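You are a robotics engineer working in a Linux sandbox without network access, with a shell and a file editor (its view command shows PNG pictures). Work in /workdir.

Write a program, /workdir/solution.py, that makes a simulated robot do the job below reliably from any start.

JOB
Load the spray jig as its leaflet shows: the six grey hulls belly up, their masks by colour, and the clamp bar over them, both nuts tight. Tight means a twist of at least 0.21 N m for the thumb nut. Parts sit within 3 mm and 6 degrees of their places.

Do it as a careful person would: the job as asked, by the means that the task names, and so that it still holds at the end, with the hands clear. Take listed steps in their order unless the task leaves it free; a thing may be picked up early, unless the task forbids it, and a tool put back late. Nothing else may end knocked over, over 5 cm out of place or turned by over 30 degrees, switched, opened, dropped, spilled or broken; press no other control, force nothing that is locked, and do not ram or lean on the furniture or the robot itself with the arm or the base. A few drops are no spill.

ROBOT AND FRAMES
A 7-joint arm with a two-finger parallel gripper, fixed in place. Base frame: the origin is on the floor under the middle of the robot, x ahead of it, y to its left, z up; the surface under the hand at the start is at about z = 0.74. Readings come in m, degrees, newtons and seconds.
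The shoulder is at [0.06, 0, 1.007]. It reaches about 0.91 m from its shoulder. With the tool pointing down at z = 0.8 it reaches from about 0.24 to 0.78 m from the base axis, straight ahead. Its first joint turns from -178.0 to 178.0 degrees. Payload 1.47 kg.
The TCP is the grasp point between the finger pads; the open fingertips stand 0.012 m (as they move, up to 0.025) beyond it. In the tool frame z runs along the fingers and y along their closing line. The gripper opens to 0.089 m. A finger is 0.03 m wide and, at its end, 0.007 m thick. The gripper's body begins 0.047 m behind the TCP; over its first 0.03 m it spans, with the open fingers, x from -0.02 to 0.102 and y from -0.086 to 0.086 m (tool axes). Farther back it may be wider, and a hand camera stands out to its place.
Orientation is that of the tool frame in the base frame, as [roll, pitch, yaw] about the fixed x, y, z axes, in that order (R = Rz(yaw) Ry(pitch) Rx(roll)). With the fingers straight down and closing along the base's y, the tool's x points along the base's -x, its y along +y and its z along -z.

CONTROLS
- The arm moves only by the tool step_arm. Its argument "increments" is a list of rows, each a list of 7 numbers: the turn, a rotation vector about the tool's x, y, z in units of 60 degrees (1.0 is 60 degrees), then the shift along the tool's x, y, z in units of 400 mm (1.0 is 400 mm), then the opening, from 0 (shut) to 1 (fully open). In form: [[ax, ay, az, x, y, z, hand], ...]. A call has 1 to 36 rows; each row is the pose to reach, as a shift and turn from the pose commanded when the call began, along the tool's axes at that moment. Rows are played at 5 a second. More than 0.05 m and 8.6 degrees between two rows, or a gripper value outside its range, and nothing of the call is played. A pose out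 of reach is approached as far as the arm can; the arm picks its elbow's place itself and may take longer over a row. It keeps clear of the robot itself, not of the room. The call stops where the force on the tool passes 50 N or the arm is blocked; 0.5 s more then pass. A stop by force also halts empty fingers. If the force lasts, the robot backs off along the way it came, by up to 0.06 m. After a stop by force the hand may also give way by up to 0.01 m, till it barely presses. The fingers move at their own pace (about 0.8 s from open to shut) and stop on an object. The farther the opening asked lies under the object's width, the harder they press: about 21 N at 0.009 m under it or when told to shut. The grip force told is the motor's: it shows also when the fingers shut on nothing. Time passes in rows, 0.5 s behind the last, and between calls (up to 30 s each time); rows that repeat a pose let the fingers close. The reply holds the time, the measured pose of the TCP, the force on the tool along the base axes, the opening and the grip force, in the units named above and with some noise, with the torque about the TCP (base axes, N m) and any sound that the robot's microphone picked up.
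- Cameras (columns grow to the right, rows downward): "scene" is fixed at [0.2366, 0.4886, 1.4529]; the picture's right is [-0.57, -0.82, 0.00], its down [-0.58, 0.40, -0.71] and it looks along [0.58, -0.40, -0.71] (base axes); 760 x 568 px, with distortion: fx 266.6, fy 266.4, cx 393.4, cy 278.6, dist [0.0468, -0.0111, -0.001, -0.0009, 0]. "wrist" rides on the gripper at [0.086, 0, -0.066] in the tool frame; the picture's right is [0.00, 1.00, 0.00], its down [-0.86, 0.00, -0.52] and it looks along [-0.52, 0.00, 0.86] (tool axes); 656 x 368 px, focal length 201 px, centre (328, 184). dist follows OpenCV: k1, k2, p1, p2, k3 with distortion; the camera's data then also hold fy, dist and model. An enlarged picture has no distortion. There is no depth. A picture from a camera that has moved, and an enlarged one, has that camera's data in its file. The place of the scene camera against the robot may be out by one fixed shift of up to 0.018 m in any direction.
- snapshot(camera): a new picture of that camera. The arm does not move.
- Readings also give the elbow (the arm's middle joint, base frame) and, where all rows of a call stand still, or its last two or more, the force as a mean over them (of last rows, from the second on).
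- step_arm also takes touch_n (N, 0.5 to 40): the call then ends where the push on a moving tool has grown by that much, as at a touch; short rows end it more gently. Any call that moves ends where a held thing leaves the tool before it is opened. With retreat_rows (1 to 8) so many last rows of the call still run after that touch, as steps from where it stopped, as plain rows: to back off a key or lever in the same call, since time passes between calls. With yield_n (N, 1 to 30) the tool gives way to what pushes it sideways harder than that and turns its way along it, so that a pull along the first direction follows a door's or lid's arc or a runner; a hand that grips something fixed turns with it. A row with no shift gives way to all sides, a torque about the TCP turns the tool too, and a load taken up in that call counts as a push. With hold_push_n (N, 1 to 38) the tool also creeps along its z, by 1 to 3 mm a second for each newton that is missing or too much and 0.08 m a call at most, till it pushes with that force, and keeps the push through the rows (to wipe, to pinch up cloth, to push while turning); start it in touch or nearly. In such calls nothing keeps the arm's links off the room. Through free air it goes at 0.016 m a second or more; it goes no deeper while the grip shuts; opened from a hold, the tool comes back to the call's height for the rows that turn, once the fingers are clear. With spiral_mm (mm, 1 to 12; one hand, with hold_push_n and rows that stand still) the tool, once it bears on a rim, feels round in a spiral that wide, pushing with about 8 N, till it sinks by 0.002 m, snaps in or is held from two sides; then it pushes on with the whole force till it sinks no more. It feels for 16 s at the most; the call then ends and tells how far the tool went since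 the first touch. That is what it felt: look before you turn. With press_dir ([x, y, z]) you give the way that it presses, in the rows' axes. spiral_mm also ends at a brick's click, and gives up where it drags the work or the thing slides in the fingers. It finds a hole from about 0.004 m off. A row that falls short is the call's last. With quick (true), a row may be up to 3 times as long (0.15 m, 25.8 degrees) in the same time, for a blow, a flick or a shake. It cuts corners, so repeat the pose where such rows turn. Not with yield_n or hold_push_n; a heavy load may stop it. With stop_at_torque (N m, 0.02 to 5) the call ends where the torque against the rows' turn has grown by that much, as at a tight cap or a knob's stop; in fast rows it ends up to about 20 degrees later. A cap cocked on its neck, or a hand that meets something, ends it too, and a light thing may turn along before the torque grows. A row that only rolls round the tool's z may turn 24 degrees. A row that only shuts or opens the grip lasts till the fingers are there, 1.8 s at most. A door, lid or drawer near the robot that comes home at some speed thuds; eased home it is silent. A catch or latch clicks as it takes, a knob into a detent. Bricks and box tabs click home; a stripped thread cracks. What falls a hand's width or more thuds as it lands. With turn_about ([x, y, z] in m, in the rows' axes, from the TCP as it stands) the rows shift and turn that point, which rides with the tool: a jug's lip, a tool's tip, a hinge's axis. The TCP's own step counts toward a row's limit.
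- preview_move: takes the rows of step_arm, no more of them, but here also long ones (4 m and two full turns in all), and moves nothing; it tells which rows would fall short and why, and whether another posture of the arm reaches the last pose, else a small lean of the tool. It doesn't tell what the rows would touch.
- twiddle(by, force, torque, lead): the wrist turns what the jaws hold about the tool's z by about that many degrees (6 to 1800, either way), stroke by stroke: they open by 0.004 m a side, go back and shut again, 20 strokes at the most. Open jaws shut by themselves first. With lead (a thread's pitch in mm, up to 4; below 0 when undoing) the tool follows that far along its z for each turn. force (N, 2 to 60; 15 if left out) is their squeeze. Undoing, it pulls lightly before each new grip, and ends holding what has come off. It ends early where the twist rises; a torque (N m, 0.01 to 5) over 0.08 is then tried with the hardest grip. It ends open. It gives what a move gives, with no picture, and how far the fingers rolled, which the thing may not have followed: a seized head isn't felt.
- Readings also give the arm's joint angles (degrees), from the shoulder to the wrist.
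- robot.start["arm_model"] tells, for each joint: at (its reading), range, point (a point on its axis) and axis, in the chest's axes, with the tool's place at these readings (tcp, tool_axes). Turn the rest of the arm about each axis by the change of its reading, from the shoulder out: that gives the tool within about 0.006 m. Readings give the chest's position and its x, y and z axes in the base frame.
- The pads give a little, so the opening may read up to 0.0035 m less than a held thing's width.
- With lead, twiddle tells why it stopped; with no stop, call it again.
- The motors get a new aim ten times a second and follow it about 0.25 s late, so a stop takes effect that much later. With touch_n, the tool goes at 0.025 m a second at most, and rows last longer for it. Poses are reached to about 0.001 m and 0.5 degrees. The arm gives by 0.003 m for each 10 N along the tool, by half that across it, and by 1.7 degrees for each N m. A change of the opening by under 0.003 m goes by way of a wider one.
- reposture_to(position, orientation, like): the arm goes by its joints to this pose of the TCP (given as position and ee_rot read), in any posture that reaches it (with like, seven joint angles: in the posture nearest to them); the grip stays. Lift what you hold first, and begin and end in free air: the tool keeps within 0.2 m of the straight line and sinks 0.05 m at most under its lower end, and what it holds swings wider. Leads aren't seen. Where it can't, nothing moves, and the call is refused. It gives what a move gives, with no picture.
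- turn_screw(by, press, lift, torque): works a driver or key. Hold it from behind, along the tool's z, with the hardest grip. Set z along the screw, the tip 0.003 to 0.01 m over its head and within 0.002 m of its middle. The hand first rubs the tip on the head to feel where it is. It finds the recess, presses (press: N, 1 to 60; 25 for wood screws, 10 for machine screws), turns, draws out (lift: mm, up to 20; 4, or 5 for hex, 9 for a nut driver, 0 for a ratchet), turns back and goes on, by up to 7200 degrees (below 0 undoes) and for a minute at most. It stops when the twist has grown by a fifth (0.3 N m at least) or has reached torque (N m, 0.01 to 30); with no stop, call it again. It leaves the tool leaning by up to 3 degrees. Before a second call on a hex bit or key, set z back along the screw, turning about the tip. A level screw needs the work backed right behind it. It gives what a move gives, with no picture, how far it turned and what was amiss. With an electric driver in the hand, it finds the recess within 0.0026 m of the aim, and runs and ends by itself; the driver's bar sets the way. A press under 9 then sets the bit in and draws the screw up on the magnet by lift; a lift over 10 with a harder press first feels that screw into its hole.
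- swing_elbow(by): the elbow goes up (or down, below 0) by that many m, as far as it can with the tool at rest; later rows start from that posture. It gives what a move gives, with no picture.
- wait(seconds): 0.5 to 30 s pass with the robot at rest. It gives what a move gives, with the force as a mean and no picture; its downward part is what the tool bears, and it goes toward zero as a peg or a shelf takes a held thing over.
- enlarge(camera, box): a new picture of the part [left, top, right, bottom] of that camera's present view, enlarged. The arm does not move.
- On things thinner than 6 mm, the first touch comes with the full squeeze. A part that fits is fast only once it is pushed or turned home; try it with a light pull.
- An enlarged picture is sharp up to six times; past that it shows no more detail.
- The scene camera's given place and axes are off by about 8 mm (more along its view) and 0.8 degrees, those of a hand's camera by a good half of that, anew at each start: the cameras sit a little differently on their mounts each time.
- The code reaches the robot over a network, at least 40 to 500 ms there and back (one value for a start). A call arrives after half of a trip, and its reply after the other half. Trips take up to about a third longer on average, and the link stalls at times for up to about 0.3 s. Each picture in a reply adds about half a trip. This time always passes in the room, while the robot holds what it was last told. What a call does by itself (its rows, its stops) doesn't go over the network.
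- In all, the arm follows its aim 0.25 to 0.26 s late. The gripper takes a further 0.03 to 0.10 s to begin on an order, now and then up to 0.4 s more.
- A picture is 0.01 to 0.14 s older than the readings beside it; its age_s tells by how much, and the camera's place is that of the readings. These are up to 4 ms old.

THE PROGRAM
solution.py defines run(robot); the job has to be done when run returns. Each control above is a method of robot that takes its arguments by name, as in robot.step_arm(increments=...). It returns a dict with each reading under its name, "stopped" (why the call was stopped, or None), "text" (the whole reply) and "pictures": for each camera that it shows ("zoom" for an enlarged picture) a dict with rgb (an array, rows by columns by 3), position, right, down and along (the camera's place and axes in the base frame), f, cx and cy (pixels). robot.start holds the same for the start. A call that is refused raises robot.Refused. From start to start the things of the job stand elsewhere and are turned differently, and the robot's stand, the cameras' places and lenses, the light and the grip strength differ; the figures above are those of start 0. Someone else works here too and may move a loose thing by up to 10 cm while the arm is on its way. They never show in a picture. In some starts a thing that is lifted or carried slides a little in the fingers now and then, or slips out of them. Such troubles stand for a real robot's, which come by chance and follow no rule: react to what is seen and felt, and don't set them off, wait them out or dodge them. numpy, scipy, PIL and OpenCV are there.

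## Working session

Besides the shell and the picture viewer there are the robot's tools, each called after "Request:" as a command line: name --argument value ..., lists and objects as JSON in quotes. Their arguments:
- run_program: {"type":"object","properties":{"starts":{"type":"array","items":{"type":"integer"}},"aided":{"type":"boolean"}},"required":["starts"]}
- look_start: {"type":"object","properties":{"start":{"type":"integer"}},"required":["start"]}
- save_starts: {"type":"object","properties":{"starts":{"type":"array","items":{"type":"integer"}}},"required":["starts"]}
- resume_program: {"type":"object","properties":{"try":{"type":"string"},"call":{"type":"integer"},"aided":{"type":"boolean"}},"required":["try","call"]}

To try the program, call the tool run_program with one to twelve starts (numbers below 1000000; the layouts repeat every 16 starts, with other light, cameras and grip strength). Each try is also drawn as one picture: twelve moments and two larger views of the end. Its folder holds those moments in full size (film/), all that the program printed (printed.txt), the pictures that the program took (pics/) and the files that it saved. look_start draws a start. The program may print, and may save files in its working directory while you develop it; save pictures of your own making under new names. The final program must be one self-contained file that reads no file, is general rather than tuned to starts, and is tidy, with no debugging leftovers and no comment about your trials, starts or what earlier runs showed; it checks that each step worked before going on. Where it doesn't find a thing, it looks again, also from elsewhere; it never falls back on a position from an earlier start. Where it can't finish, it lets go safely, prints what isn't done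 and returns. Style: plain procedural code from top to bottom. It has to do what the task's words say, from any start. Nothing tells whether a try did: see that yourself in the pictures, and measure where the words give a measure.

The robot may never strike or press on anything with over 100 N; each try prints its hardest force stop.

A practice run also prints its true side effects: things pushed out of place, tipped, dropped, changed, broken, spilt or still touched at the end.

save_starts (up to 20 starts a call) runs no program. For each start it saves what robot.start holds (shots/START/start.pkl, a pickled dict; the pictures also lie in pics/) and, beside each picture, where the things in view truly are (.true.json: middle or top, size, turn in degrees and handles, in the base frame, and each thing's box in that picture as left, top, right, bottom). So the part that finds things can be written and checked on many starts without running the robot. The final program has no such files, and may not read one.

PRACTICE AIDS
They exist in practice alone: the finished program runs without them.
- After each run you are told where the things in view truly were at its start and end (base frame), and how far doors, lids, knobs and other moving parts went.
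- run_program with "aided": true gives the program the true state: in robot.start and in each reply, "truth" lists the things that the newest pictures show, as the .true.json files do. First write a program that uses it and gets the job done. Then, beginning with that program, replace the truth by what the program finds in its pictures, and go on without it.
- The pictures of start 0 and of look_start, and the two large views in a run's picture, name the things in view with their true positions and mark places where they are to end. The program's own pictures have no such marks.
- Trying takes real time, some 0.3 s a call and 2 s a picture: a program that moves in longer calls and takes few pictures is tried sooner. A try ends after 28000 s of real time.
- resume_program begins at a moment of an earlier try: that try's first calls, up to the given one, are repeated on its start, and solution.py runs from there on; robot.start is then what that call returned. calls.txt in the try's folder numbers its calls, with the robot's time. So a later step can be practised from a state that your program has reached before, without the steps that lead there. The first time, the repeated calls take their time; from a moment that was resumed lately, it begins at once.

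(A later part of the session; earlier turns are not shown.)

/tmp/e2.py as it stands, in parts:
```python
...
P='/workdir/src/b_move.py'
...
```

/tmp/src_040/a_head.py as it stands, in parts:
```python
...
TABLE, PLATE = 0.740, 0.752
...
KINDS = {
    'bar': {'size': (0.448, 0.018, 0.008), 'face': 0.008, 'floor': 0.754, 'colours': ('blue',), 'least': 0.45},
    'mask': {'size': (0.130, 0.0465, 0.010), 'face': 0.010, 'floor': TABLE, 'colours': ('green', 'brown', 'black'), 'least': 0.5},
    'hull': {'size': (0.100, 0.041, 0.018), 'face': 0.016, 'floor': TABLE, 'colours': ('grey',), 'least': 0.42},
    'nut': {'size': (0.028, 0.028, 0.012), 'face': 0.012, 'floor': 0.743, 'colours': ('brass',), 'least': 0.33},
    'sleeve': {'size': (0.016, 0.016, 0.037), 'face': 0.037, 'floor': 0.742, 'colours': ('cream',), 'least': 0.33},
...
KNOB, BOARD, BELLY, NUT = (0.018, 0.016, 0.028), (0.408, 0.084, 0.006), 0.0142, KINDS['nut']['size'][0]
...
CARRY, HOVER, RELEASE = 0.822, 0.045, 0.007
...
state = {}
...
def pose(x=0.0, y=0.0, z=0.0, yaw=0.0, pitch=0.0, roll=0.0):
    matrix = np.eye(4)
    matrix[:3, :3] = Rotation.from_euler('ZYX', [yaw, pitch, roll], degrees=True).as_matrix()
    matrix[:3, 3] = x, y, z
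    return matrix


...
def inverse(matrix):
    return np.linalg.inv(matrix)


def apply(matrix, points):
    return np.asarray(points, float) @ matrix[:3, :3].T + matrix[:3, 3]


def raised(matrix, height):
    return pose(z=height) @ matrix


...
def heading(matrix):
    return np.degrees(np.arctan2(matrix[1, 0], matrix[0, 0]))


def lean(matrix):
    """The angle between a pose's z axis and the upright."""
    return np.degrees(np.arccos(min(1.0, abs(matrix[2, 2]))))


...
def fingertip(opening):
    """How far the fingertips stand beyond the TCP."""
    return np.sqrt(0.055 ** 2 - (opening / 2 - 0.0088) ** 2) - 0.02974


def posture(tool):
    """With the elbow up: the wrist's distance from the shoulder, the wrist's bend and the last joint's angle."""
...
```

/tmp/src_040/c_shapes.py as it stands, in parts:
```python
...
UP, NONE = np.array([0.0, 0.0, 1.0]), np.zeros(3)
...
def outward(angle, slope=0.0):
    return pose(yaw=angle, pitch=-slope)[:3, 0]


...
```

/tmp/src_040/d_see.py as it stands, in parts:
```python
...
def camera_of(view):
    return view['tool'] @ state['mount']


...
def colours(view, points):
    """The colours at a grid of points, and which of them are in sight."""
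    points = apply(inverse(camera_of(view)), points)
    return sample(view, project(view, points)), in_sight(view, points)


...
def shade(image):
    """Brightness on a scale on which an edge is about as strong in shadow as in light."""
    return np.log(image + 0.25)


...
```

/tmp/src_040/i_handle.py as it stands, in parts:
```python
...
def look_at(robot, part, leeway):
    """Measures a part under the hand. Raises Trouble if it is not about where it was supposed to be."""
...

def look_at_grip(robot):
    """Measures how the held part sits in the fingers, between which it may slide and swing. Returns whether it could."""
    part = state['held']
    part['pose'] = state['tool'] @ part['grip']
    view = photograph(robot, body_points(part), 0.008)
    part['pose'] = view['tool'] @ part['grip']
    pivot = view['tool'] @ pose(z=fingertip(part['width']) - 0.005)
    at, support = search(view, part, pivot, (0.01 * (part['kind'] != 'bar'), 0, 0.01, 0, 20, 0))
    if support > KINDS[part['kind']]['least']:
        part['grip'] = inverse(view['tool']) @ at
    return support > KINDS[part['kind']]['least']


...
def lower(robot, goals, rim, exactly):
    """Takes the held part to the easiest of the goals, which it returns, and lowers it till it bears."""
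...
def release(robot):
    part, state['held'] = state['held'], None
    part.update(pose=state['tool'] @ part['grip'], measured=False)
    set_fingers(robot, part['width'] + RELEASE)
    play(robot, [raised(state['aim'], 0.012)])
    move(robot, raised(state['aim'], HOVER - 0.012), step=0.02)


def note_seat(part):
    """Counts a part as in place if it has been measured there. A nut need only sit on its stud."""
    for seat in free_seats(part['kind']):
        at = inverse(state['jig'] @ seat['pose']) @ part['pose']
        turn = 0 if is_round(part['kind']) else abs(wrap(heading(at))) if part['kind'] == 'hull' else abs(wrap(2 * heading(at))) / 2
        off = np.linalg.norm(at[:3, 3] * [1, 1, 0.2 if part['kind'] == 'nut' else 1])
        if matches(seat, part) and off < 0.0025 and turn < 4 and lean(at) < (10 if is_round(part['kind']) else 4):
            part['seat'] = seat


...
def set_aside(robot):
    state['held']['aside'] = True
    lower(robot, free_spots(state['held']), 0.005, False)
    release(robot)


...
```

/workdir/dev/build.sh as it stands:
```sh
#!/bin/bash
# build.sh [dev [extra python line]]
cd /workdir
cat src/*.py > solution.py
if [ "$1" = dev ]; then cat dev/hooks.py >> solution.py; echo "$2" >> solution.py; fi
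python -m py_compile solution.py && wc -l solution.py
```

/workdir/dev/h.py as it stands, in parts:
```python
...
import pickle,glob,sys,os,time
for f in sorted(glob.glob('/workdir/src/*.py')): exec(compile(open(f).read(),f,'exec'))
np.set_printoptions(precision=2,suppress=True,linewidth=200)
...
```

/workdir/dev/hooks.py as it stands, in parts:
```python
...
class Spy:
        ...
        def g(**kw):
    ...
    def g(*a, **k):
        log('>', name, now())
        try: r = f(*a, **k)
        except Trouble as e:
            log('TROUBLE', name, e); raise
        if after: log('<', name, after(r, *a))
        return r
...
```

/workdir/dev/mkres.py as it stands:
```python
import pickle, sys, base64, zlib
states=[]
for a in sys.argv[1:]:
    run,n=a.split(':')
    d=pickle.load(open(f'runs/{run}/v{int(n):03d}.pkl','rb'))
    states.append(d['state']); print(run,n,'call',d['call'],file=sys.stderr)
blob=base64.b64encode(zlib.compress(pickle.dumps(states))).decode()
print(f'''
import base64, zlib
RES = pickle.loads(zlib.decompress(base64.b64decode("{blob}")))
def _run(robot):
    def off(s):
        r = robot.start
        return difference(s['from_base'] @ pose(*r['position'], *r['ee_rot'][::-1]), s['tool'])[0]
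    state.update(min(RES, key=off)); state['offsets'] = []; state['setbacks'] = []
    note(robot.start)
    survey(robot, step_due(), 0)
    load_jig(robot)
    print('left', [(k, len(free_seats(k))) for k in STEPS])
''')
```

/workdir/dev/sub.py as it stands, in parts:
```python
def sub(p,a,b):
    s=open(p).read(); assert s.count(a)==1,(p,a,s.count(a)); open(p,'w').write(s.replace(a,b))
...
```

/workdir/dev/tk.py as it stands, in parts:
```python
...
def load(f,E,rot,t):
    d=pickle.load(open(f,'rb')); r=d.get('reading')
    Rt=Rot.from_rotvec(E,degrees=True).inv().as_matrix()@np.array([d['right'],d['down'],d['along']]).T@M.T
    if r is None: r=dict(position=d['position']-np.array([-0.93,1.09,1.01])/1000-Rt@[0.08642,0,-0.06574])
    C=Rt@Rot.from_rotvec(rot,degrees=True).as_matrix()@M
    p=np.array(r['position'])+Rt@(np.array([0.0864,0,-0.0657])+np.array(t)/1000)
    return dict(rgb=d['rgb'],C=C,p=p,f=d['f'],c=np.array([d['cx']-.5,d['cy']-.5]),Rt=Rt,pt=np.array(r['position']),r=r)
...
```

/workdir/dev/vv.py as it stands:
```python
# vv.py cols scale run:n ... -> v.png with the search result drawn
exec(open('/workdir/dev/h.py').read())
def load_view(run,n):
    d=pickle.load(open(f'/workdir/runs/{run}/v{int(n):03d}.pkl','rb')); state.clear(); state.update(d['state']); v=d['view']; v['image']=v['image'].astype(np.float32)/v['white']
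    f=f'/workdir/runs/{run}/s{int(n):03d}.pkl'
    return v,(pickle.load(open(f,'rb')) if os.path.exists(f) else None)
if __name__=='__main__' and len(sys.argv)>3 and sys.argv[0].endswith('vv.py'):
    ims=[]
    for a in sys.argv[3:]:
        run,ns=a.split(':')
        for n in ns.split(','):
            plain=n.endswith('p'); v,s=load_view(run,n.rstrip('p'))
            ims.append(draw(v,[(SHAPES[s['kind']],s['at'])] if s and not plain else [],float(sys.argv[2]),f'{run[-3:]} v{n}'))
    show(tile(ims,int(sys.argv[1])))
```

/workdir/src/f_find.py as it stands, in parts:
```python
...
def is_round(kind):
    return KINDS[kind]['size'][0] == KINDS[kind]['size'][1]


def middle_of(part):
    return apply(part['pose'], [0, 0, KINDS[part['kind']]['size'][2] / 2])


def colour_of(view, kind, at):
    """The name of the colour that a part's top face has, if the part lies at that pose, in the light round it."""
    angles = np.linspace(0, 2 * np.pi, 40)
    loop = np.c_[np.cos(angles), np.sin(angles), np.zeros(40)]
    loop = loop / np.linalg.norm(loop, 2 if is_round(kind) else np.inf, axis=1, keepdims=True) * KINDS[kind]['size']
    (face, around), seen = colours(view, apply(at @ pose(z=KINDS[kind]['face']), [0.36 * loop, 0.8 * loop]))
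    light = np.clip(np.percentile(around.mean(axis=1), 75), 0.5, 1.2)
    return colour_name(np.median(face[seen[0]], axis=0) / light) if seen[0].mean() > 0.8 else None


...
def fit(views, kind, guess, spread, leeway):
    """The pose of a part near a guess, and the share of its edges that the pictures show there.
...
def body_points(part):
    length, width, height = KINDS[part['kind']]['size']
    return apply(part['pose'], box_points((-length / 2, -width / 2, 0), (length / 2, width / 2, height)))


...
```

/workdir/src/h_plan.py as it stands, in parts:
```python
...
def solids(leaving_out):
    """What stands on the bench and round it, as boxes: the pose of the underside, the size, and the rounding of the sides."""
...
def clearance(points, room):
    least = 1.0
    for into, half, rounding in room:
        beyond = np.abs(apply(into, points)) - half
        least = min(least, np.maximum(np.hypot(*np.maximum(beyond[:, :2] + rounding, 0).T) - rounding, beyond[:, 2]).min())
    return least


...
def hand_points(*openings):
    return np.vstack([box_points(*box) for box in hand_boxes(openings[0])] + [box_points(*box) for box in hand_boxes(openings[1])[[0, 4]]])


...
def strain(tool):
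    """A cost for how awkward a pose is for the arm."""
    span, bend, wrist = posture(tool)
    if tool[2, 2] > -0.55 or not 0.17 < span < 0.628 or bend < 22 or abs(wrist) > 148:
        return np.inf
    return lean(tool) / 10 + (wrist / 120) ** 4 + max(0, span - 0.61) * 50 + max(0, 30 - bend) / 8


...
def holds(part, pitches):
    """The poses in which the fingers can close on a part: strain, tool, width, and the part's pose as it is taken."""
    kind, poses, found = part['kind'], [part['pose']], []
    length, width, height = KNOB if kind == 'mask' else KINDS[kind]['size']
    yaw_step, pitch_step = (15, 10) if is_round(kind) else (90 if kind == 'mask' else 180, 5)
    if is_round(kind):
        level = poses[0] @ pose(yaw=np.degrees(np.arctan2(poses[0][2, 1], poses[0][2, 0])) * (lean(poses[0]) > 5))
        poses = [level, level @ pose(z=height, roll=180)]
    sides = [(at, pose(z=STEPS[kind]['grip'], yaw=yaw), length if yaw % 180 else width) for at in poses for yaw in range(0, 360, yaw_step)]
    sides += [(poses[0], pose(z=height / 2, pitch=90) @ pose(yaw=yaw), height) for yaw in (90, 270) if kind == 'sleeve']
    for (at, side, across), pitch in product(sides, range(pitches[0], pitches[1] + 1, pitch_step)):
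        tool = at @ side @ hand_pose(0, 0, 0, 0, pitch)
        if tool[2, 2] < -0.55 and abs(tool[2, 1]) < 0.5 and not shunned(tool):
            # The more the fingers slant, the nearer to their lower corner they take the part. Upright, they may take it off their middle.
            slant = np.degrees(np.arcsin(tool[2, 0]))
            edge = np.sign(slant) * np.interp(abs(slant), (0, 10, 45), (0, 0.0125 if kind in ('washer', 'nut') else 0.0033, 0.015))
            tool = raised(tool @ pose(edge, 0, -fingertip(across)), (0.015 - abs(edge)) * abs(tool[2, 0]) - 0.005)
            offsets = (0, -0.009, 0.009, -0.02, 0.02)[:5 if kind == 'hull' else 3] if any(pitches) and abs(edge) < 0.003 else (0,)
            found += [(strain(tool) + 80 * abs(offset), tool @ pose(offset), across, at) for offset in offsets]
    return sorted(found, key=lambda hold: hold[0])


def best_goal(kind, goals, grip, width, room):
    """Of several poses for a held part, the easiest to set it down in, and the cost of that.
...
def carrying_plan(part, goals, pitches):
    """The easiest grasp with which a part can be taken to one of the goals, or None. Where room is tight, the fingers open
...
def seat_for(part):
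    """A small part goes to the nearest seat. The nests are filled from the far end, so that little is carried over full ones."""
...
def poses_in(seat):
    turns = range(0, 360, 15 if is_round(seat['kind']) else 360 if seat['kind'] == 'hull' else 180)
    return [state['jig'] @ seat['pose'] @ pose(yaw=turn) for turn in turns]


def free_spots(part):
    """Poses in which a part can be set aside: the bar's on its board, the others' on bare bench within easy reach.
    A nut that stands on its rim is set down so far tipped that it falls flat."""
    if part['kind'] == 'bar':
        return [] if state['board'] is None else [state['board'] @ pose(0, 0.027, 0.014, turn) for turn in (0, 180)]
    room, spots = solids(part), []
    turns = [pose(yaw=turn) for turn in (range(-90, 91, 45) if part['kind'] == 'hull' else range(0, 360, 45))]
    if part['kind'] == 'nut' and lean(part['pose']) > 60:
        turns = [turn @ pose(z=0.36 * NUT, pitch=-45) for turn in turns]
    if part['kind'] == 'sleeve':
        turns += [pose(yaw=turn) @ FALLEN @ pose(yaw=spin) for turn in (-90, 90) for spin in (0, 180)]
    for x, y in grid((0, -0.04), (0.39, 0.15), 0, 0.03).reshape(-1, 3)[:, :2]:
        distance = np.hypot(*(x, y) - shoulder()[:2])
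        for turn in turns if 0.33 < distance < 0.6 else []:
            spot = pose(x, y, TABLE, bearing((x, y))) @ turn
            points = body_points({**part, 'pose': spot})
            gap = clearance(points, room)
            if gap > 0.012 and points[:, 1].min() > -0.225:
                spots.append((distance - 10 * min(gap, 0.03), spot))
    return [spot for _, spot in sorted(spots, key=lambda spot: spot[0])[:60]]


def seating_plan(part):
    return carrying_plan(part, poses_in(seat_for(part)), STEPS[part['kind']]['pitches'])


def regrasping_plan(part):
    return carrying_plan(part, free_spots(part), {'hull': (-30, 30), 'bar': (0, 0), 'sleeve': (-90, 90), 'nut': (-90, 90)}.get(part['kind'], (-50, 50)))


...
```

View /workdir/v.png

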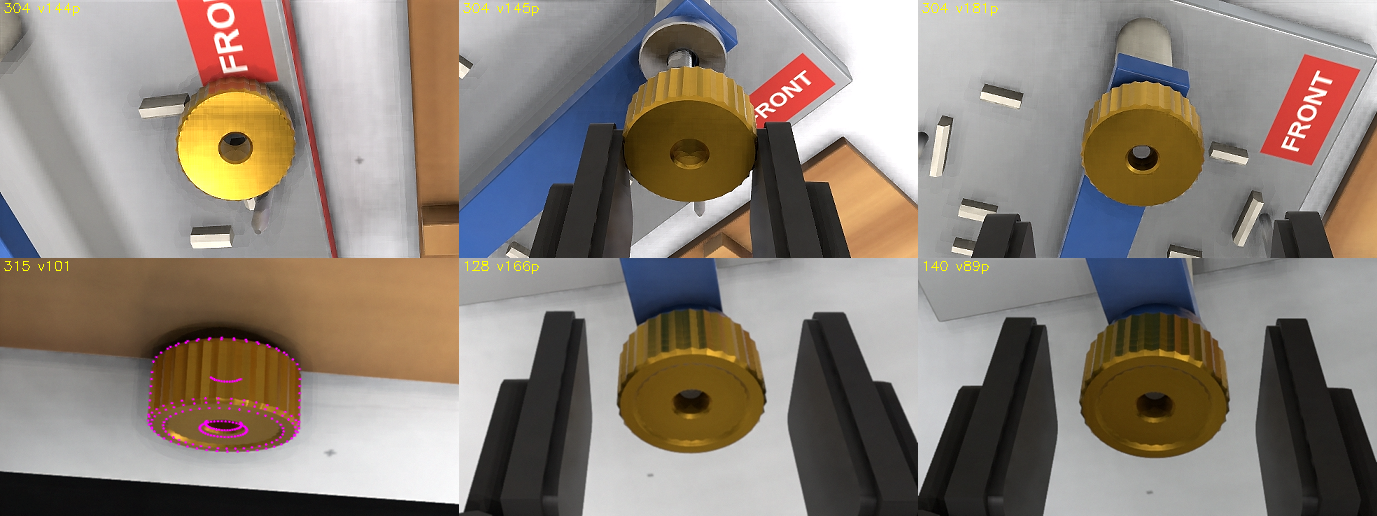

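```bash
cd /workdir; cat dev/sub.py; cat > /tmp/ed.py <<'E'
exec(open('/workdir/dev/sub.py').read())
S='/workdir/src/'
sub(S+'f_find.py', '''def colour_of(view, kind, at):''', '''def turned_over(kind, at):
    return at @ pose(z=KINDS[kind]['size'][2], roll=180)


def upside_down(part):
    return part['kind'] == 'nut' and part['pose'][2, 2] < -0.5


def colour_of(view, kind, at):''')
sub(S+'i_handle.py', '''def look_at_grip(robot):''', '''def look_at_faces(robot, nut):
    """A nut takes the thread only with its grooved face up. Turns its pose so that z points out of that face."""
    view = photograph(robot, body_points(nut), 0.012)
    ray = camera_of(view)[:3, 3] - middle_of(nut)
    facing = nut['pose'][:3, 2] @ ray / np.linalg.norm(ray)
    shown = nut['pose'] if facing > 0 else turned_over('nut', nut['pose'])
    spokes = [[radius * outward(angle) + 0.0118 * UP for radius in np.linspace(0.006, 0.01225, 26)] for angle in range(0, 360, 9)]
    image, seen = colours(view, apply(shown, spokes))
    if abs(facing) > 0.3 and seen.all(axis=1).mean() > 0.5:
        bands = cv2.blur(shade(image).mean(axis=2), (3, 1))[seen.all(axis=1)].reshape(-1, 2, 13)[..., 1:-1]
        inner, outer = np.median(np.ptp(bands, axis=2), axis=0)
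        nut['pose'] = shown if outer > 1.65 * inner else turned_over('nut', shown)


def look_at_grip(robot):''')
sub(S+'j_run.py', '''    note_seat(part)
    plan = way(part)''', '''    note_seat(part)
    if part['kind'] == 'nut' and part['seat'] is None:
        look_at_faces(robot, part)
    plan = way(part)''')
sub(S+'i_handle.py', '''    state['held']['aside'] = True
    lower(robot, free_spots(state['held']), 0.005, False)
    release(robot)
''', '''    part = state['held']
    part['aside'] = True
    goal = lower(robot, free_spots(part), 0.005, False)
    release(robot)
    if part['kind'] == 'nut' and lean(goal) < 60:
        part['pose'] = pose(*middle_of(part)[:2], TABLE)
''')
sub(S+'h_plan.py', '''        poses = [level, level @ pose(z=height, roll=180)]''', '''        poses = [level, turned_over(kind, level)]''')
sub(S+'h_plan.py', '''            tool = raised(tool @ pose(edge, 0, -fingertip(across)), (0.015 - abs(edge)) * abs(tool[2, 0]) - 0.005)
''', '''            edge, depth = (0.45 * edge, 0.0065) if upside_down(part) else (edge, 0.005)
            tool = raised(tool @ pose(edge, 0, -fingertip(across)), (0.015 - abs(edge)) * abs(tool[2, 0]) - depth)
            taken = at @ pose(yaw=heading(side)) @ inverse(at) @ poses[0] if kind == 'nut' else at
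''')
sub(S+'h_plan.py', '''tool @ pose(offset), across, at) for offset in offsets]''', '''tool @ pose(offset), across, taken) for offset in offsets]''')
sub(S+'h_plan.py', '''    A nut that stands on its rim is set down so far tipped that it falls flat."""''', '''    A nut that lies upside down is stood on its rim; from there it is set down so far tipped that it falls the right way up."""''')
sub(S+'h_plan.py', '''    if part['kind'] == 'nut' and lean(part['pose']) > 60:
        turns = [turn @ pose(z=0.36 * NUT, pitch=-45) for turn in turns]
''', '''    if part['kind'] == 'nut' and part['pose'][2, 2] < 0.5:
        tilt = 85 if upside_down(part) else 45
        tipping = pose(pitch=-tilt) @ pose(x=NUT / 2)
        turns = [turn @ tipping @ pose(yaw=spin) for turn in turns for spin in (0, 180)]
''')
sub(S+'h_plan.py', '''    return carrying_plan(part, free_spots(part), {'hull': (-30, 30), 'bar': (0, 0), 'sleeve': (-90, 90), 'nut': (-90, 90)}.get(part['kind'], (-50, 50)))''',
'''    pitch = 90 if is_round(part['kind']) and lean(part['pose']) > 60 else {'hull': 30, 'bar': 0, 'sleeve': 90}.get(part['kind'], 50)
    return carrying_plan(part, free_spots(part), (-pitch, pitch))''')
E
python /tmp/ed.py
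cat > dev/t47.py <<'E'
exec(open('/workdir/dev/vv.py').read())
fmt=lambda P:'%s z%s'%(middle_of({'kind':'nut','pose':P})*1000,np.round(P[:3,2],2))
for run,ns in (('041_start301',(5,14,17,19)),('042_start303',(5,14)),('043_start306',(5,14)),('040_start304',(144,)),('040_start315',(101,))):
    for n in ns:
        v,s=load_view(run,n)
        part=min([p for p in state['parts'] if p['kind']=='nut'],key=lambda p:np.linalg.norm((p['pose']-s['prior'])[:3,3]))
        photograph=lambda *a:v
        look_at(None,part,0.012); look_at_faces(None,part)
        t=time.time(); sp=seating_plan(part); t1=time.time()
        pl=sp or regrasping_plan(part)
        print(run,n,fmt(part['pose']),'seat' if sp else 'regrasp','%.0f+%.0fs'%(t1-t,time.time()-t1),end=' ')
        if pl:
            grip=inverse(pl['tool'])@pl['pose']; g=best_goal('nut',poses_in(seat_for(part)) if sp else free_spots(part),grip,NUT,solids(part))
            T=g[1]@inverse(grip)
            print('tool',pl['tool'][:3,3]*1000,'l%.0f'%lean(pl['tool']),'camz %.2f'%pl['tool'][2,0],'C',apply(grip,[0,0,.006])*1000-[0,0,fingertip(NUT)*1000],'goal',fmt(g[1]),'l%.0f cost %.1f'%(lean(T),g[0]))
        else: print(None)
E
dev/build.sh; python dev/t47.py
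```

```text
def sub(p,a,b):
    s=open(p).read(); assert s.count(a)==1,(p,a,s.count(a)); open(p,'w').write(s.replace(a,b))
def between(p,a,b,new):
    s=open(p).read(); i=s.index(a); j=s.index(b,i) if b else len(s); open(p,'w').write(s[:i]+new+s[j:])
1549 solution.py
041_start301 5 [-271.47 -110.84  754.01] z[ 0.63 -0.77  0.  ] regrasp 0+12s tool [-272.86 -120.81  776.86] l42 camz -0.62 C [10.08 -1.22 -2.2 ] goal [270.11 -45.66 754.14] z[-0.01  0.71  0.71] l5 cost 1.1
041_start301 14 [273.01 -42.53 746.47] z[ 0.01  0.01 -1.  ] regrasp 1+12s None
041_start301 17 [  77.94 -160.26  752.08] z[-0.  0.  1.] regrasp 0+3s tool [  70.34 -162.26  776.29] l10 camz -0.17 C [11.89  0.01 -2.5 ] goal [-270. -100.  746.] z[0. 0. 1.] l10 cost 1.0
041_start301 19 [-300.68 -129.01  746.18] z[ 0.   -0.01  1.  ] seat 1+0s tool [-300.78 -128.73  768.29] l0 camz 0.01 C [-0.45  0.   -2.9 ] goal [-212.27   -0.05  807.  ] z[0. 0. 1.] l0 cost 0.4
042_start303 5 [-264.56 -122.17  754.63] z[ 0.68 -0.73  0.  ] regrasp 0+12s tool [-254.51 -122.16  777.48] l42 camz -0.62 C [10.08  1.22 -2.2 ] goal [-275.01  -72.63  754.14] z[0.63 0.33 0.71] l5 cost 1.3
042_start303 14 [-302.79   77.92  746.32] z[-0.01 -0.01 -1.  ] regrasp 1+13s None
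043_start306 5 [-249.98 -141.32  754.14] z[ 0.64 -0.77  0.01] regrasp 0+12s tool [-242.72 -150.07  774.35] l0 camz -0.01 C [11.52  0.   -4.89] goal [ 240.57 -195.63  754.14] z[-0.07  0.7   0.71] l45 cost 4.8
043_start306 14 [-271.33 -189.83  746.69] z[ 0.01 -0.    1.  ] seat 1+0s tool [-271.65 -189.64  768.83] l0 camz 0.01 C [-0.55 -0.   -2.88] goal [-211.46   -0.16  807.  ] z[0. 0. 1.] l0 cost 0.4
040_start304 144 [177.18 -55.19 762.6 ] z[-0.24  0.24 -0.94] regrasp 1+10s None
040_start315 101 [ -56.68 -176.35  751.65] z[ 0.   -0.4   0.92] regrasp 0+5s tool [ -58.26 -182.74  776.66] l18 camz -0.29 C [12.99  0.46 -2.66] goal [ 270. -190.  746.] z[0. 0. 1.] l40 cost 4.0
```

```bash
cd /workdir; cat > dev/t48.py <<'E'
exec(open('/workdir/dev/vv.py').read())
v,s=load_view('041_start301',14)
part=min([p for p in state['parts'] if p['kind']=='nut'],key=lambda p:np.linalg.norm((p['pose']-s['prior'])[:3,3]))
photograph=lambda *a:v
look_at(None,part,0.012); look_at_faces(None,part)
room=solids(part); goals=free_spots(part); print(len(goals))
seen=set()
for cost,tool,w,at in holds(part,(-50,50)):
    key=(round(np.degrees(np.arcsin(tool[2,0]))/10))
    if cost==np.inf or abs(key)<3 or sum(k==key for k,_ in seen)>1: continue
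    seen.add((key,cost))
    grip=inverse(tool)@at
    pts=apply(tool,hand_points(w+.013,w))
    res=[]
    for g in goals:
        T=g@inverse(grip); p=apply(T,hand_points(w+RELEASE,w))
        if T[2,2]<0: res.append((lean(T),strain(T),(p[:,2].min()-TABLE)*1000,clearance(p,room)*1000,*posture(T)))
    res.sort(key=lambda r:r[1])
    print(key,'%.1f'%cost,'low %.1f'%((pts[:,2].min()-TABLE)*1000),'cl %.1f'%(clearance(pts,room)*1000),'C',apply(grip,[0,0,.006])*1000-[0,0,fingertip(NUT)*1000],np.round(res[:2],1))
E
python dev/t48.py
```

```text
60
-3 2.9 low 2.0 cl 15.8 C [ 6.15 -0.   -0.23] [[  65.     inf   -4.8    0.     0.6  108.  -180. ]
 [  65.     inf   -4.8    0.     0.5   97.1  165.1]]
-3 2.9 low 1.9 cl 12.6 C [ 6.15  0.01 -0.23] [[ 65.    inf  -4.8   0.    0.6 108.  180. ]
 [ 65.    inf  -4.8   0.    0.5  97.1 165.1]]
-4 3.9 low 2.0 cl 3.6 C [ 7.1  -0.    0.61] [[  55.     inf   -3.3    0.     0.5   95.9 -180. ]
 [  55.     inf   -3.3    6.     0.5   86.6  164.5]]
-4 3.9 low 1.9 cl 0.0 C [7.1  0.01 0.62] [[ 55.    inf  -3.3   0.    0.5  95.9 180. ]
 [ 55.    inf  -3.3   6.    0.5  86.6 164.5]]
3 4.3 low 1.6 cl 13.4 C [-6.22  0.03 -0.09] [[ 65.    inf -53.1   0.    0.6 108.    0. ]
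 [ 65.    inf -53.1   0.    0.5  97.1 -14.9]]
3 4.4 low 1.7 cl 2.7 C [-6.24 -0.02 -0.04] [[ 65.    inf -53.1   0.    0.6 108.   -0. ]
 [ 65.    inf -53.1   0.    0.5  97.1 -14.9]]
-5 4.9 low -13.1 cl 0.0 C [ 8.08 -0.    1.11] [[  45.     inf   -1.1    3.1    0.5   83.8 -180. ]
 [  45.     inf   -1.1   12.7    0.4   76.   163.2]]
-5 4.9 low -13.2 cl 0.0 C [8.08 0.   1.11] [[ 45.    inf  -1.1   3.1   0.5  83.8 180. ]
 [ 45.    inf  -1.1  12.7   0.4  76.  163.2]]
4 5.9 low 1.6 cl 13.3 C [-7.17  0.02  0.69] [[ 55.    5.5 -31.    0.    0.5  95.9   0. ]
 [ 55.    5.5 -31.    0.    0.2  48.8   0. ]]
4 6.0 low 1.6 cl 13.6 C [-7.19  0.02  0.71] [[ 55.    5.5 -31.    0.    0.5  95.9   0. ]
 [ 55.    5.5 -31.    0.    0.2  48.8   0. ]]
```

```bash
cd /workdir; cat > /tmp/ed.py <<'E'
exec(open('/workdir/dev/sub.py').read())
S='/workdir/src/'
sub(S+'h_plan.py', '''(0.45 * edge, 0.0065) if''', '''(0.35 * edge, 0.0065) if''')
sub(S+'h_plan.py', '''        tilt = 85 if upside_down(part) else 45
        tipping = pose(pitch=-tilt) @ pose(x=NUT / 2)
''', '''        tipping = pose(z=0.002, pitch=-100) if upside_down(part) else pose(pitch=-45)
''')
sub(S+'h_plan.py', '''[turn @ tipping @ pose(yaw=spin) for''', '''[turn @ tipping @ pose(x=NUT / 2, yaw=spin) for''')
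sub(S+'h_plan.py', '''found += [(strain(tool) + 80 * abs(offset), tool''', '''found += [(strain(tool) + 80 * abs(offset) + 5 * abs(tool[2, 1]), tool''')
E
python /tmp/ed.py; dev/build.sh; python dev/t48.py; python dev/t47.py
```

```text
1548 solution.py
60
-3 2.9 low 2.0 cl 16.9 C [ 5.09 -0.    0.36] [[  50.     inf   -0.4    4.     0.5   89.3 -180. ]
 [  50.     inf   -0.4    4.8    0.4   62.8  156.7]]
-3 2.9 low 1.9 cl 12.8 C [5.09 0.01 0.36] [[ 50.    inf  -0.4   4.    0.5  89.3 180. ]
 [ 50.    inf  -0.4   4.8   0.4  62.8 156.7]]
-4 3.9 low 2.0 cl 3.6 C [ 6.22 -0.    1.33] [[  40.     6.1    2.1   -1.6    0.3   32.2 -143.9]
 [  40.     6.1    2.1   -2.6    0.4   55.7 -145. ]]
-4 3.9 low 1.9 cl 0.0 C [6.22 0.   1.33] [[  40.     6.1    2.1   -1.6    0.3   32.2 -143.9]
 [  40.     6.1    2.1   -2.6    0.4   55.7 -145. ]]
3 4.4 low 1.6 cl 13.4 C [-5.17  0.02  0.52] [[ 50.    5.  -17.5   0.    0.5  89.4   0. ]
 [ 50.    5.  -17.5   0.    0.2  37.4   0. ]]
3 4.4 low 1.7 cl 1.5 C [-5.21 -0.02  0.58] [[ 50.    5.  -17.5   0.    0.5  89.4  -0. ]
 [ 50.    5.  -17.5   0.    0.2  37.4  -0. ]]
-5 4.9 low -13.1 cl 0.0 C [7.43 0.   1.85] [[  30.     4.7    5.1   -1.2    0.4   46.7 -136.9]
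 [  30.     4.8    5.1    2.5    0.4   45.7 -138.8]]
-5 4.9 low -13.2 cl 0.0 C [ 7.44 -0.    1.85] [[  30.     4.7    5.1   -1.2    0.4   46.7 -136.9]
 [  30.     4.8    5.1    2.5    0.4   45.7 -138.8]]
4 6.0 low 1.6 cl 13.8 C [-6.31  0.    1.41] [[40.   4.   2.1  0.   0.5 77.5  0. ]
 [40.   4.   2.1  0.   0.5 77.5  0. ]]
4 6.0 low 1.6 cl 13.8 C [-6.34  0.    1.44] [[40.   4.   2.1  0.   0.5 77.5  0. ]
 [40.   4.   2.1  0.   0.5 77.5  0. ]]
041_start301 5 [-271.47 -110.84  754.01] z[ 0.63 -0.77  0.  ] regrasp 0+8s tool [-264.4  -119.52  774.13] l0 camz -0.00 C [11.28  0.   -4.94] goal [-240.76 -105.61  754.14] z[0.1  0.7  0.71] l45 cost 4.8
041_start301 14 [273.01 -42.53 746.47] z[ 0.01  0.01 -1.  ] regrasp 1+14s tool [283.2  -36.65 770.85] l39 camz -0.63 C [ 6.22 -0.    1.33] goal [-268.62  -31.78  754.75] z[ 0.16  0.97 -0.17] l40 cost 6.3
041_start301 17 [  77.94 -160.26  752.08] z[-0.  0.  1.] regrasp 0+3s tool [  70.34 -162.26  776.29] l10 camz -0.17 C [11.89  0.01 -2.5 ] goal [-270. -100.  746.] z[0. 0. 1.] l10 cost 1.0
041_start301 19 [-300.68 -129.01  746.18] z[ 0.   -0.01  1.  ] seat 1+0s tool [-300.78 -128.73  768.29] l0 camz 0.01 C [-0.45  0.   -2.9 ] goal [-212.27   -0.05  807.  ] z[0. 0. 1.] l0 cost 0.4
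042_start303 5 [-264.56 -122.17  754.63] z[ 0.68 -0.73  0.  ] regrasp 0+8s tool [-256.93 -130.39  774.76] l0 camz -0.00 C [11.3   0.   -4.93] goal [-212.3  -105.17  754.14] z[0.29 0.65 0.71] l45 cost 4.8
042_start303 14 [-302.79   77.92  746.32] z[-0.01 -0.01 -1.  ] regrasp 1+13s tool [-313.08   72.06  770.68] l39 camz 0.63 C [-6.24  0.    1.35] goal [-268.19 -121.86  754.75] z[ 0.21  0.96 -0.17] l40 cost 4.2
043_start306 5 [-249.98 -141.32  754.14] z[ 0.64 -0.77  0.01] regrasp 0+8s tool [-242.72 -150.07  774.35] l0 camz -0.01 C [11.52  0.   -4.89] goal [ 240.57 -195.63  754.14] z[-0.07  0.7   0.71] l45 cost 4.8
043_start306 14 [-271.33 -189.83  746.69] z[ 0.01 -0.    1.  ] seat 1+0s tool [-271.65 -189.64  768.83] l0 camz 0.01 C [-0.55 -0.   -2.88] goal [-211.46   -0.16  807.  ] z[0. 0. 1.] l0 cost 0.4
040_start304 144 [177.18 -55.19 762.6 ] z[-0.24  0.24 -0.94] regrasp 1+10s tool [167.03 -61.06 786.2 ] l38 camz -0.57 C [6.05 0.2  0.64] goal [-264.67 -123.59  754.75] z[ 0.63  0.76 -0.17] l30 cost 4.9
040_start315 101 [ -56.68 -176.35  751.65] z[ 0.   -0.4   0.92] regrasp 0+4s tool [ -56.68 -182.51  776.72] l16 camz -0.28 C [12.99 -0.   -2.71] goal [ 270. -190.  746.] z[0. 0. 1.] l40 cost 4.0
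```

```bash
cd /workdir; head -3 runs/041_start301/calls.txt; tail -1 runs/041_start301/calls.txt; grep -n "photo v00[789]\|> survey" runs/041_start301/log.txt runs/042_start303/log.txt; python dev/mkres.py 041_start301:9 042_start303:9 040_start304:139 > /tmp/res.py; grep -n "photo v1[34]\|> survey\|FORCED" runs/040_start304/log.txt | sed -n '/v13[5-9]\|v14[0-5]/p'
dev/build.sh dev "DEV['stages']=('sleeve','bar','washer','nut')"; cat /tmp/res.py >> solution.py; python -m py_compile solution.py; grep -n enlarge runs/041_start301/calls.txt | tail -22 | head -12;  grep -n enlarge runs/042_start303/calls.txt | tail -18 | head -10
```

```text
1 1.4 s step_arm
2 3.8 s reposture_to
3 3.9 s enlarge
315 688.3 s enlarge
runs/041_start301/log.txt:1:> survey t457
runs/041_start301/log.txt:62:  photo v007 c28 zoom 3.8
runs/041_start301/log.txt:71:  photo v008 c33 zoom 5.9
runs/041_start301/log.txt:72:  photo v009 c34 zoom 6.0
runs/041_start301/log.txt:74:> survey t556
runs/042_start303/log.txt:1:> survey t881
runs/042_start303/log.txt:66:  photo v007 c32 zoom 5.8
runs/042_start303/log.txt:75:  photo v008 c37 zoom 6.0
runs/042_start303/log.txt:76:  photo v009 c38 zoom 5.9
runs/042_start303/log.txt:78:> survey t1012
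1118:  photo v135 c530 zoom 1.6
1121:  photo v136 c533 zoom 1.7
1146:  photo v137 c535 zoom 4.6
1170:  photo v138 c549 zoom 6.0
1171:  photo v139 c550 zoom 5.9
1176:  photo v140 c553 zoom 1.6
1179:  photo v141 c556 zoom 1.4
1182:  photo v142 c559 zoom 1.6
1185:  photo v143 c562 zoom 1.7
1210:  photo v144 c564 zoom 4.5
1221:  photo v145 c570 zoom 4.0
1648 solution.py
224:224 472.6 s enlarge
227:227 481.9 s enlarge
230:230 493.6 s enlarge
232:232 506.2 s enlarge
238:238 535.3 s enlarge
246:246 545.9 s enlarge
251:251 556.5 s enlarge
252:252 556.7 s enlarge
255:255 562.0 s enlarge
258:258 572.4 s enlarge
261:261 582.0 s enlarge
264:264 593.3 s enlarge
332:332 887.8 s enlarge
335:335 899.7 s enlarge
338:338 910.9 s enlarge
341:341 923.9 s enlarge
343:343 940.8 s enlarge
350:350 972.1 s enlarge
361:361 1001.8 s enlarge
366:366 1012.9 s enlarge
367:367 1013.7 s enlarge
370:370 1020.6 s enlarge041_start301 9 call 34
042_start303 9 call 38
040_start304 139 call 550
```

Request:
resume_program --try "042_start303" --call 367

```text
start 303: the program ran to its end; ended at 1590 s after 195 calls; force stops 0; side effects: none; picture: runs/044_start303/film.png
truly, at the start (base frame, m): spray jig middle [0.473, -0.09, 0.775], turned -90.0 degrees; primed hull middle [0.31, 0.301, 0.749], turned -72.0 degrees; primed hull middle [0.393, 0.226, 0.749], turned -93.0 degrees; primed hull middle [0.461, 0.245, 0.749], turned -88.0 degrees; primed hull middle [0.528, 0.289, 0.749], turned -90.0 degrees; primed hull middle [0.607, 0.197, 0.749], turned -99.0 degrees; primed hull middle [0.68, 0.234, 0.749], turned -88.0 degrees; spray mask middle [0.461, -0.432, 0.754], turned -91.0 degrees; spray mask middle [0.325, -0.43, 0.754], turned -89.0 degrees; spray mask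 middle [0.395, -0.43, 0.754], turned -88.0 degrees; spray mask middle [0.605, -0.43, 0.754], turned -91.0 degrees; spray mask middle [0.684, -0.421, 0.754], turned -76.0 degrees; spray mask middle [0.53, -0.416, 0.754], turned -86.0 degrees; clamp bar middle [0.36, -0.113, 0.758], turned -93.0 degrees; spacer sleeve middle [0.309, 0.181, 0.758], turned 52.0 degrees; thick washer middle [0.307, -0.085, 0.755], turned 87.0 degrees
truly, at the end (base frame, m): spray jig middle [0.473, -0.09, 0.775], turned -90.0 degrees; primed hull middle [0.31, 0.301, 0.749], turned -72.0 degrees; primed hull middle [0.376, 0.284, 0.749], turned -92.0 degrees; primed hull middle [0.461, 0.245, 0.749], turned -88.0 degrees; primed hull middle [0.528, 0.289, 0.749], turned -90.0 degrees; primed hull middle [0.607, 0.197, 0.749], turned -99.0 degrees; primed hull middle [0.68, 0.234, 0.749], turned -88.0 degrees; spray mask middle [0.461, -0.432, 0.754], turned -91.0 degrees; spray mask middle [0.325, -0.43, 0.754], turned -89.0 degrees; spray mask middle [0.395, -0.43, 0.754], turned -88.0 degrees; spray mask middle [0.605, -0.43, 0.754], turned -91.0 degrees; spray mask middle [0.53, -0.416, 0.754], turned -86.0 degrees; clamp bar middle [0.472, -0.091, 0.793], turned -90.0 degrees; spacer sleeve middle [0.473, 0.122, 0.77], turned 49.0 degrees; thick washer middle [0.472, -0.302, 0.799], turned 104.0 degrees; thumb nut middle [0.472, 0.122, 0.807], turned -174.0 degrees
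left [('hull', 6), ('mask', 6), ('sleeve', 0), ('bar', 0), ('washer', 0), ('nut', 0)]
```

```bash
cd /workdir; r=044_start303; grep -v "^  c\|^      \(hull\|mask\|bar\|sleeve\|washer\)" runs/$r/log.txt | grep -v "^> \|photo\|search" | cut -c1-250 | head -70; python dev/vv.py 4 0.55 044_start303:5,7,8,10,11,13,14,15 2>&1 | tail -1; grep "search" runs/$r/log.txt | head -12 | cut -c1-80
```

```text
< survey board [  21.8 -140.6  740. ] y-3.1 l0.0 
      nut brass s0.31 [212.4  -1.6 807.4] y-135.0 l0.9 seated
      nut brass s0.18 [-302.8   78.5  740.3] y-0.0 l0.0 
< choose seating_plan nut brass [-302.8   78.5  740.3] y-0.0 l0.0 tool [-302.8   78.5  768.3] y165.0 l0.0 hy165 open 41
< look_at nut [-302.9   78.2  740.3] y0.0 l0.5
< choose regrasping_plan nut brass [-302.8   78.2  752.3] y0.0 l0.5 tool [-313.1   72.1  770.6] y29.7 l39.6 hy30 open 41
< look_at nut [-303.    78.2  751.8] y-0.7 l9.0
< lower goal [-269.5 -127.6  755.8] y-102.5 l80.0 GAP -0.1
< choose regrasping_plan nut brass [-268.6 -128.3  755.7] y-101.6 l79.9 tool [-273.2 -114.3  777.1] y68.1 l42.7 hy80 open 41
< look_at nut [-269.2 -128.7  754.4] y-85.0 l89.4
< lower goal [-278.8  -74.6  749.9] y27.7 l45.0 GAP 0.4
< choose seating_plan nut brass [-275.2  -73.4  740. ] y0.0 l0.0 tool [-275.2  -73.4  768. ] y120.0 l0.0 hy120 open 41
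< look_at nut [-278.6  -74.9  740.5] y0.0 l0.3
< lower goal [-211.7   -0.5  801. ] y135.0 l0.0 GAP 6.4
< look_at nut [-211.2   -0.7  807.2] y-30.0 l0.7
< put_in_place seated 7
< nut_height H 5.95
< nut_height H 5.23
< nut_height H 3.93
< nut_height H 3.92
< nut_height H 2.99
< nut_height H 2.12
< nut_height H 1.37
< nut_height H 0.66
< nut_height H 0.34
< nut_height H 0.44
< nut_height H 0.26
< nut_height H 0.21
< nut_height H 0.32
      mean force: [0.08, 0.22, -0.03]; fingers rolled: 12.0; strokes: 2; stopped: the twist at the wrist rose to the torque asked for
< nut_height H 0.45
< follow_jig jig [ 0.4 -0.5] 0.08
< check_step seated 7
END t1588 
      nut brass s0.31 [212.4  -1.3 807.4] y-134.9 l0.9 seated
      nut brass s0.18 [-212.1   -1.3  801.4] y0.1 l0.2 seated
  search v005 nut s0.38 [-302.9   78.2  740.3] y0.0 l0.5 moved [-0.1 -0.3  0.   
  search v007 nut s0.48 [-303.    77.8  753.4] y-0.0 l1.4 moved [-0.3  0.3 -1.1 
  search v009 nut s0.43 [-269.6 -128.1  774.5] y-102.0 l71.9 moved [-0.1  0.1 -0
  search v010 nut s0.50 [-269.2 -128.7  754.4] y-85.0 l89.4 moved [ 1.3  0.5 -0.
  search v012 nut s0.45 [-278.3  -72.4  767.5] y27.8 l44.3 moved [-0.2  1.2 -0.5
  search v013 nut s0.53 [-278.6  -74.9  740.5] y0.0 l0.3 moved [-3.3 -1.6  0.5  
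  search v015 nut s0.56 [-212.4   -1.3  821.5] y135.0 l0.0 moved [0.1 0.  0.1 0.
  search v016 nut s0.50 [-211.2   -0.7  807.2] y-30.0 l0.7 moved [ 0.5  0.   6.2
  search v017 nut s0.51 [-212.2   -1.2  806.9] y0.0 l0.4 moved [-0.5 -0.6  2.9 -
  search v018 nut s0.51 [-211.3   -1.   806.2] y0.0 l0.2 moved [ 0.4 -0.5  2.2 -
  search v019 nut s0.53 [-211.5   -0.8  804.9] y0.0 l0.1 moved [ 0.2 -0.3  0.9  
  search v020 nut s0.50 [-211.4   -0.8  804.9] y0.0 l0.3 moved [ 0.2 -0.3  0.9 -
```

View /workdir/v.png

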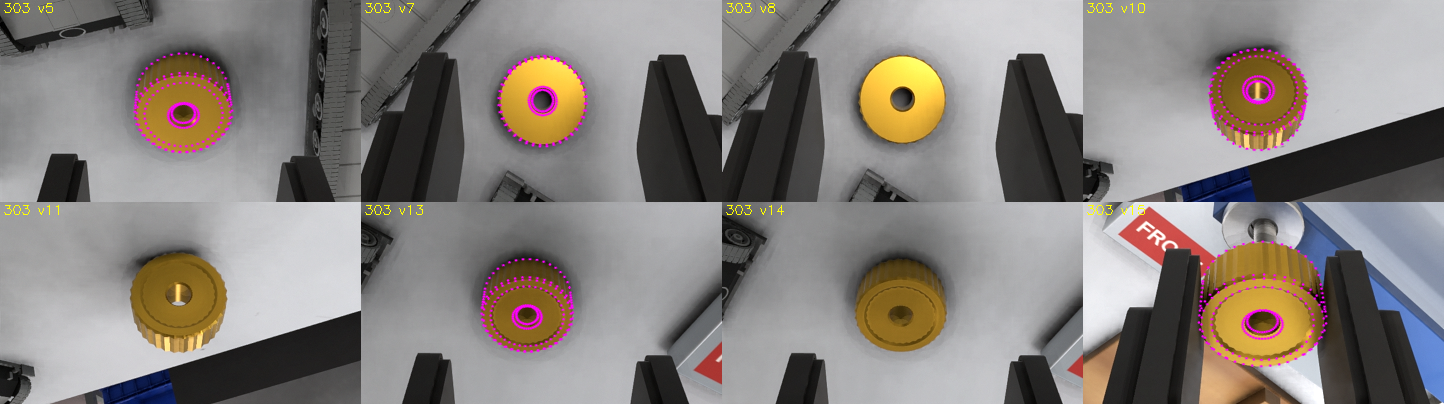

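```bash
cd /workdir; cat > dev/t49.py <<'E'
exec(open('/workdir/dev/vv.py').read())
import glob
out=[]
for f in sorted(glob.glob('runs/0[1-4]*/s*.pkl')):
    try: s=pickle.load(open(f,'rb'))
    except Exception: continue
    if s['kind']!='nut': continue
    run=f.split('/')[1]; n=int(f[-7:-4])
    try:
        v,s=load_view(run,n); at=s['at']
        if state['held'] is not None or at[2,3]>0.795: continue
        sup=fit([v],'nut',at,[.001]*3+[.01]*3,.001)[1]
    except Exception as e: continue
    if sup<0.33: continue
    nut={'kind':'nut','pose':at}
    ray=camera_of(v)[:3,3]-middle_of(nut); facing=at[:3,2]@ray/np.linalg.norm(ray)
    shown=at if facing>0 else turned_over('nut',at)
    spokes = [[radius * outward(angle) + 0.0118 * UP for radius in np.linspace(0.006, 0.01225, 26)] for angle in range(0, 360, 9)]
    image, seen = colours(v, apply(shown, spokes))
    if seen.all(axis=1).mean()<=.5: print('hidden',run,n); continue
    bands = cv2.blur(shade(image).mean(axis=2), (3, 1))[seen.all(axis=1)].reshape(-1, 2, 13)[..., 1:-1]
    inner, outer = np.median(np.ptp(bands, axis=2), axis=0)
    out.append((outer/inner,outer,inner,facing,sup,run,n))
out.sort(); print(len(out))
for o in out[:30]: print('%.2f %.3f %.3f f%.2f s%.2f %s %d'%o)
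print('steep'); 
for o in [o for o in out if abs(o[3])>.86 and o[0]>1.5][:10]: print('%.2f %.3f %.3f f%.2f s%.2f %s %d'%o)
E
python dev/t49.py
```

```text
Traceback (most recent call last):
  File "/workdir/dev/t49.py", line 7, in <module>
    if s['kind']!='nut': continue
       ~^^^^^^^^
KeyError: 'kind'
```

```bash
cd /workdir; sed -i "s/if s\['kind'\]!='nut'/if s.get('kind')!='nut'/" dev/t49.py; python dev/t49.py
```

```text
158
0.76 0.012 0.016 f0.86 s0.37 041_start301 5
0.81 0.018 0.022 f0.83 s0.47 041_start301 14
0.92 0.013 0.014 f0.82 s0.38 044_start303 5
1.03 0.014 0.014 f0.86 s0.39 043_start306 5
1.06 0.014 0.013 f0.83 s0.34 042_start303 14
1.08 0.063 0.058 f0.93 s0.42 040_start304 144
1.17 0.039 0.034 f-1.00 s0.53 044_start303 7
1.29 0.016 0.012 f0.80 s0.36 042_start303 5
2.14 0.046 0.022 f0.37 s0.48 040_start315 101
4.66 0.079 0.017 f0.41 s0.51 040_start315 108
4.68 0.097 0.021 f0.64 s0.57 040_start308 67
4.93 0.067 0.014 f0.53 s0.55 013_start103 40
4.94 0.128 0.026 f0.88 s0.50 044_start303 10
5.17 0.087 0.017 f0.71 s0.59 040_start301 54
5.33 0.082 0.015 f0.70 s0.58 034_start301 78
5.46 0.109 0.020 f0.60 s0.61 040_start308 60
5.59 0.125 0.022 f0.83 s0.57 034_start301 100
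5.67 0.425 0.075 f0.87 s0.40 040_start300 58
5.76 0.101 0.018 f0.63 s0.60 012_start100 77
5.81 0.156 0.027 f0.83 s0.55 040_start309 60
6.00 0.118 0.020 f0.78 s0.50 013_start106 46
6.11 0.116 0.019 f0.73 s0.59 034_start304 106
6.26 0.117 0.019 f0.82 s0.54 013_start101 51
6.58 0.111 0.017 f0.71 s0.59 028_start136 87
6.59 0.137 0.021 f0.84 s0.62 034_start304 89
6.69 0.119 0.018 f0.77 s0.59 027_start134 80
6.71 0.132 0.020 f0.83 s0.55 028_start140 107
6.72 0.117 0.017 f0.81 s0.58 027_start129 111
6.83 0.105 0.015 f0.60 s0.54 040_start307 97
6.89 0.176 0.026 f0.86 s0.53 040_start305 71
steep
4.94 0.128 0.026 f0.88 s0.50 044_start303 10
5.67 0.425 0.075 f0.87 s0.40 040_start300 58
```

```bash
cd /workdir; dev/build.sh; grep -n "DEV\|pickle\|open(\|truth" solution.py; python -m pyflakes solution.py 2>/dev/null; rm -rf /tmp/src_045; cp -r src /tmp/src_045; cp solution.py /tmp/solution_045.py
```

```text
1548 solution.py
```

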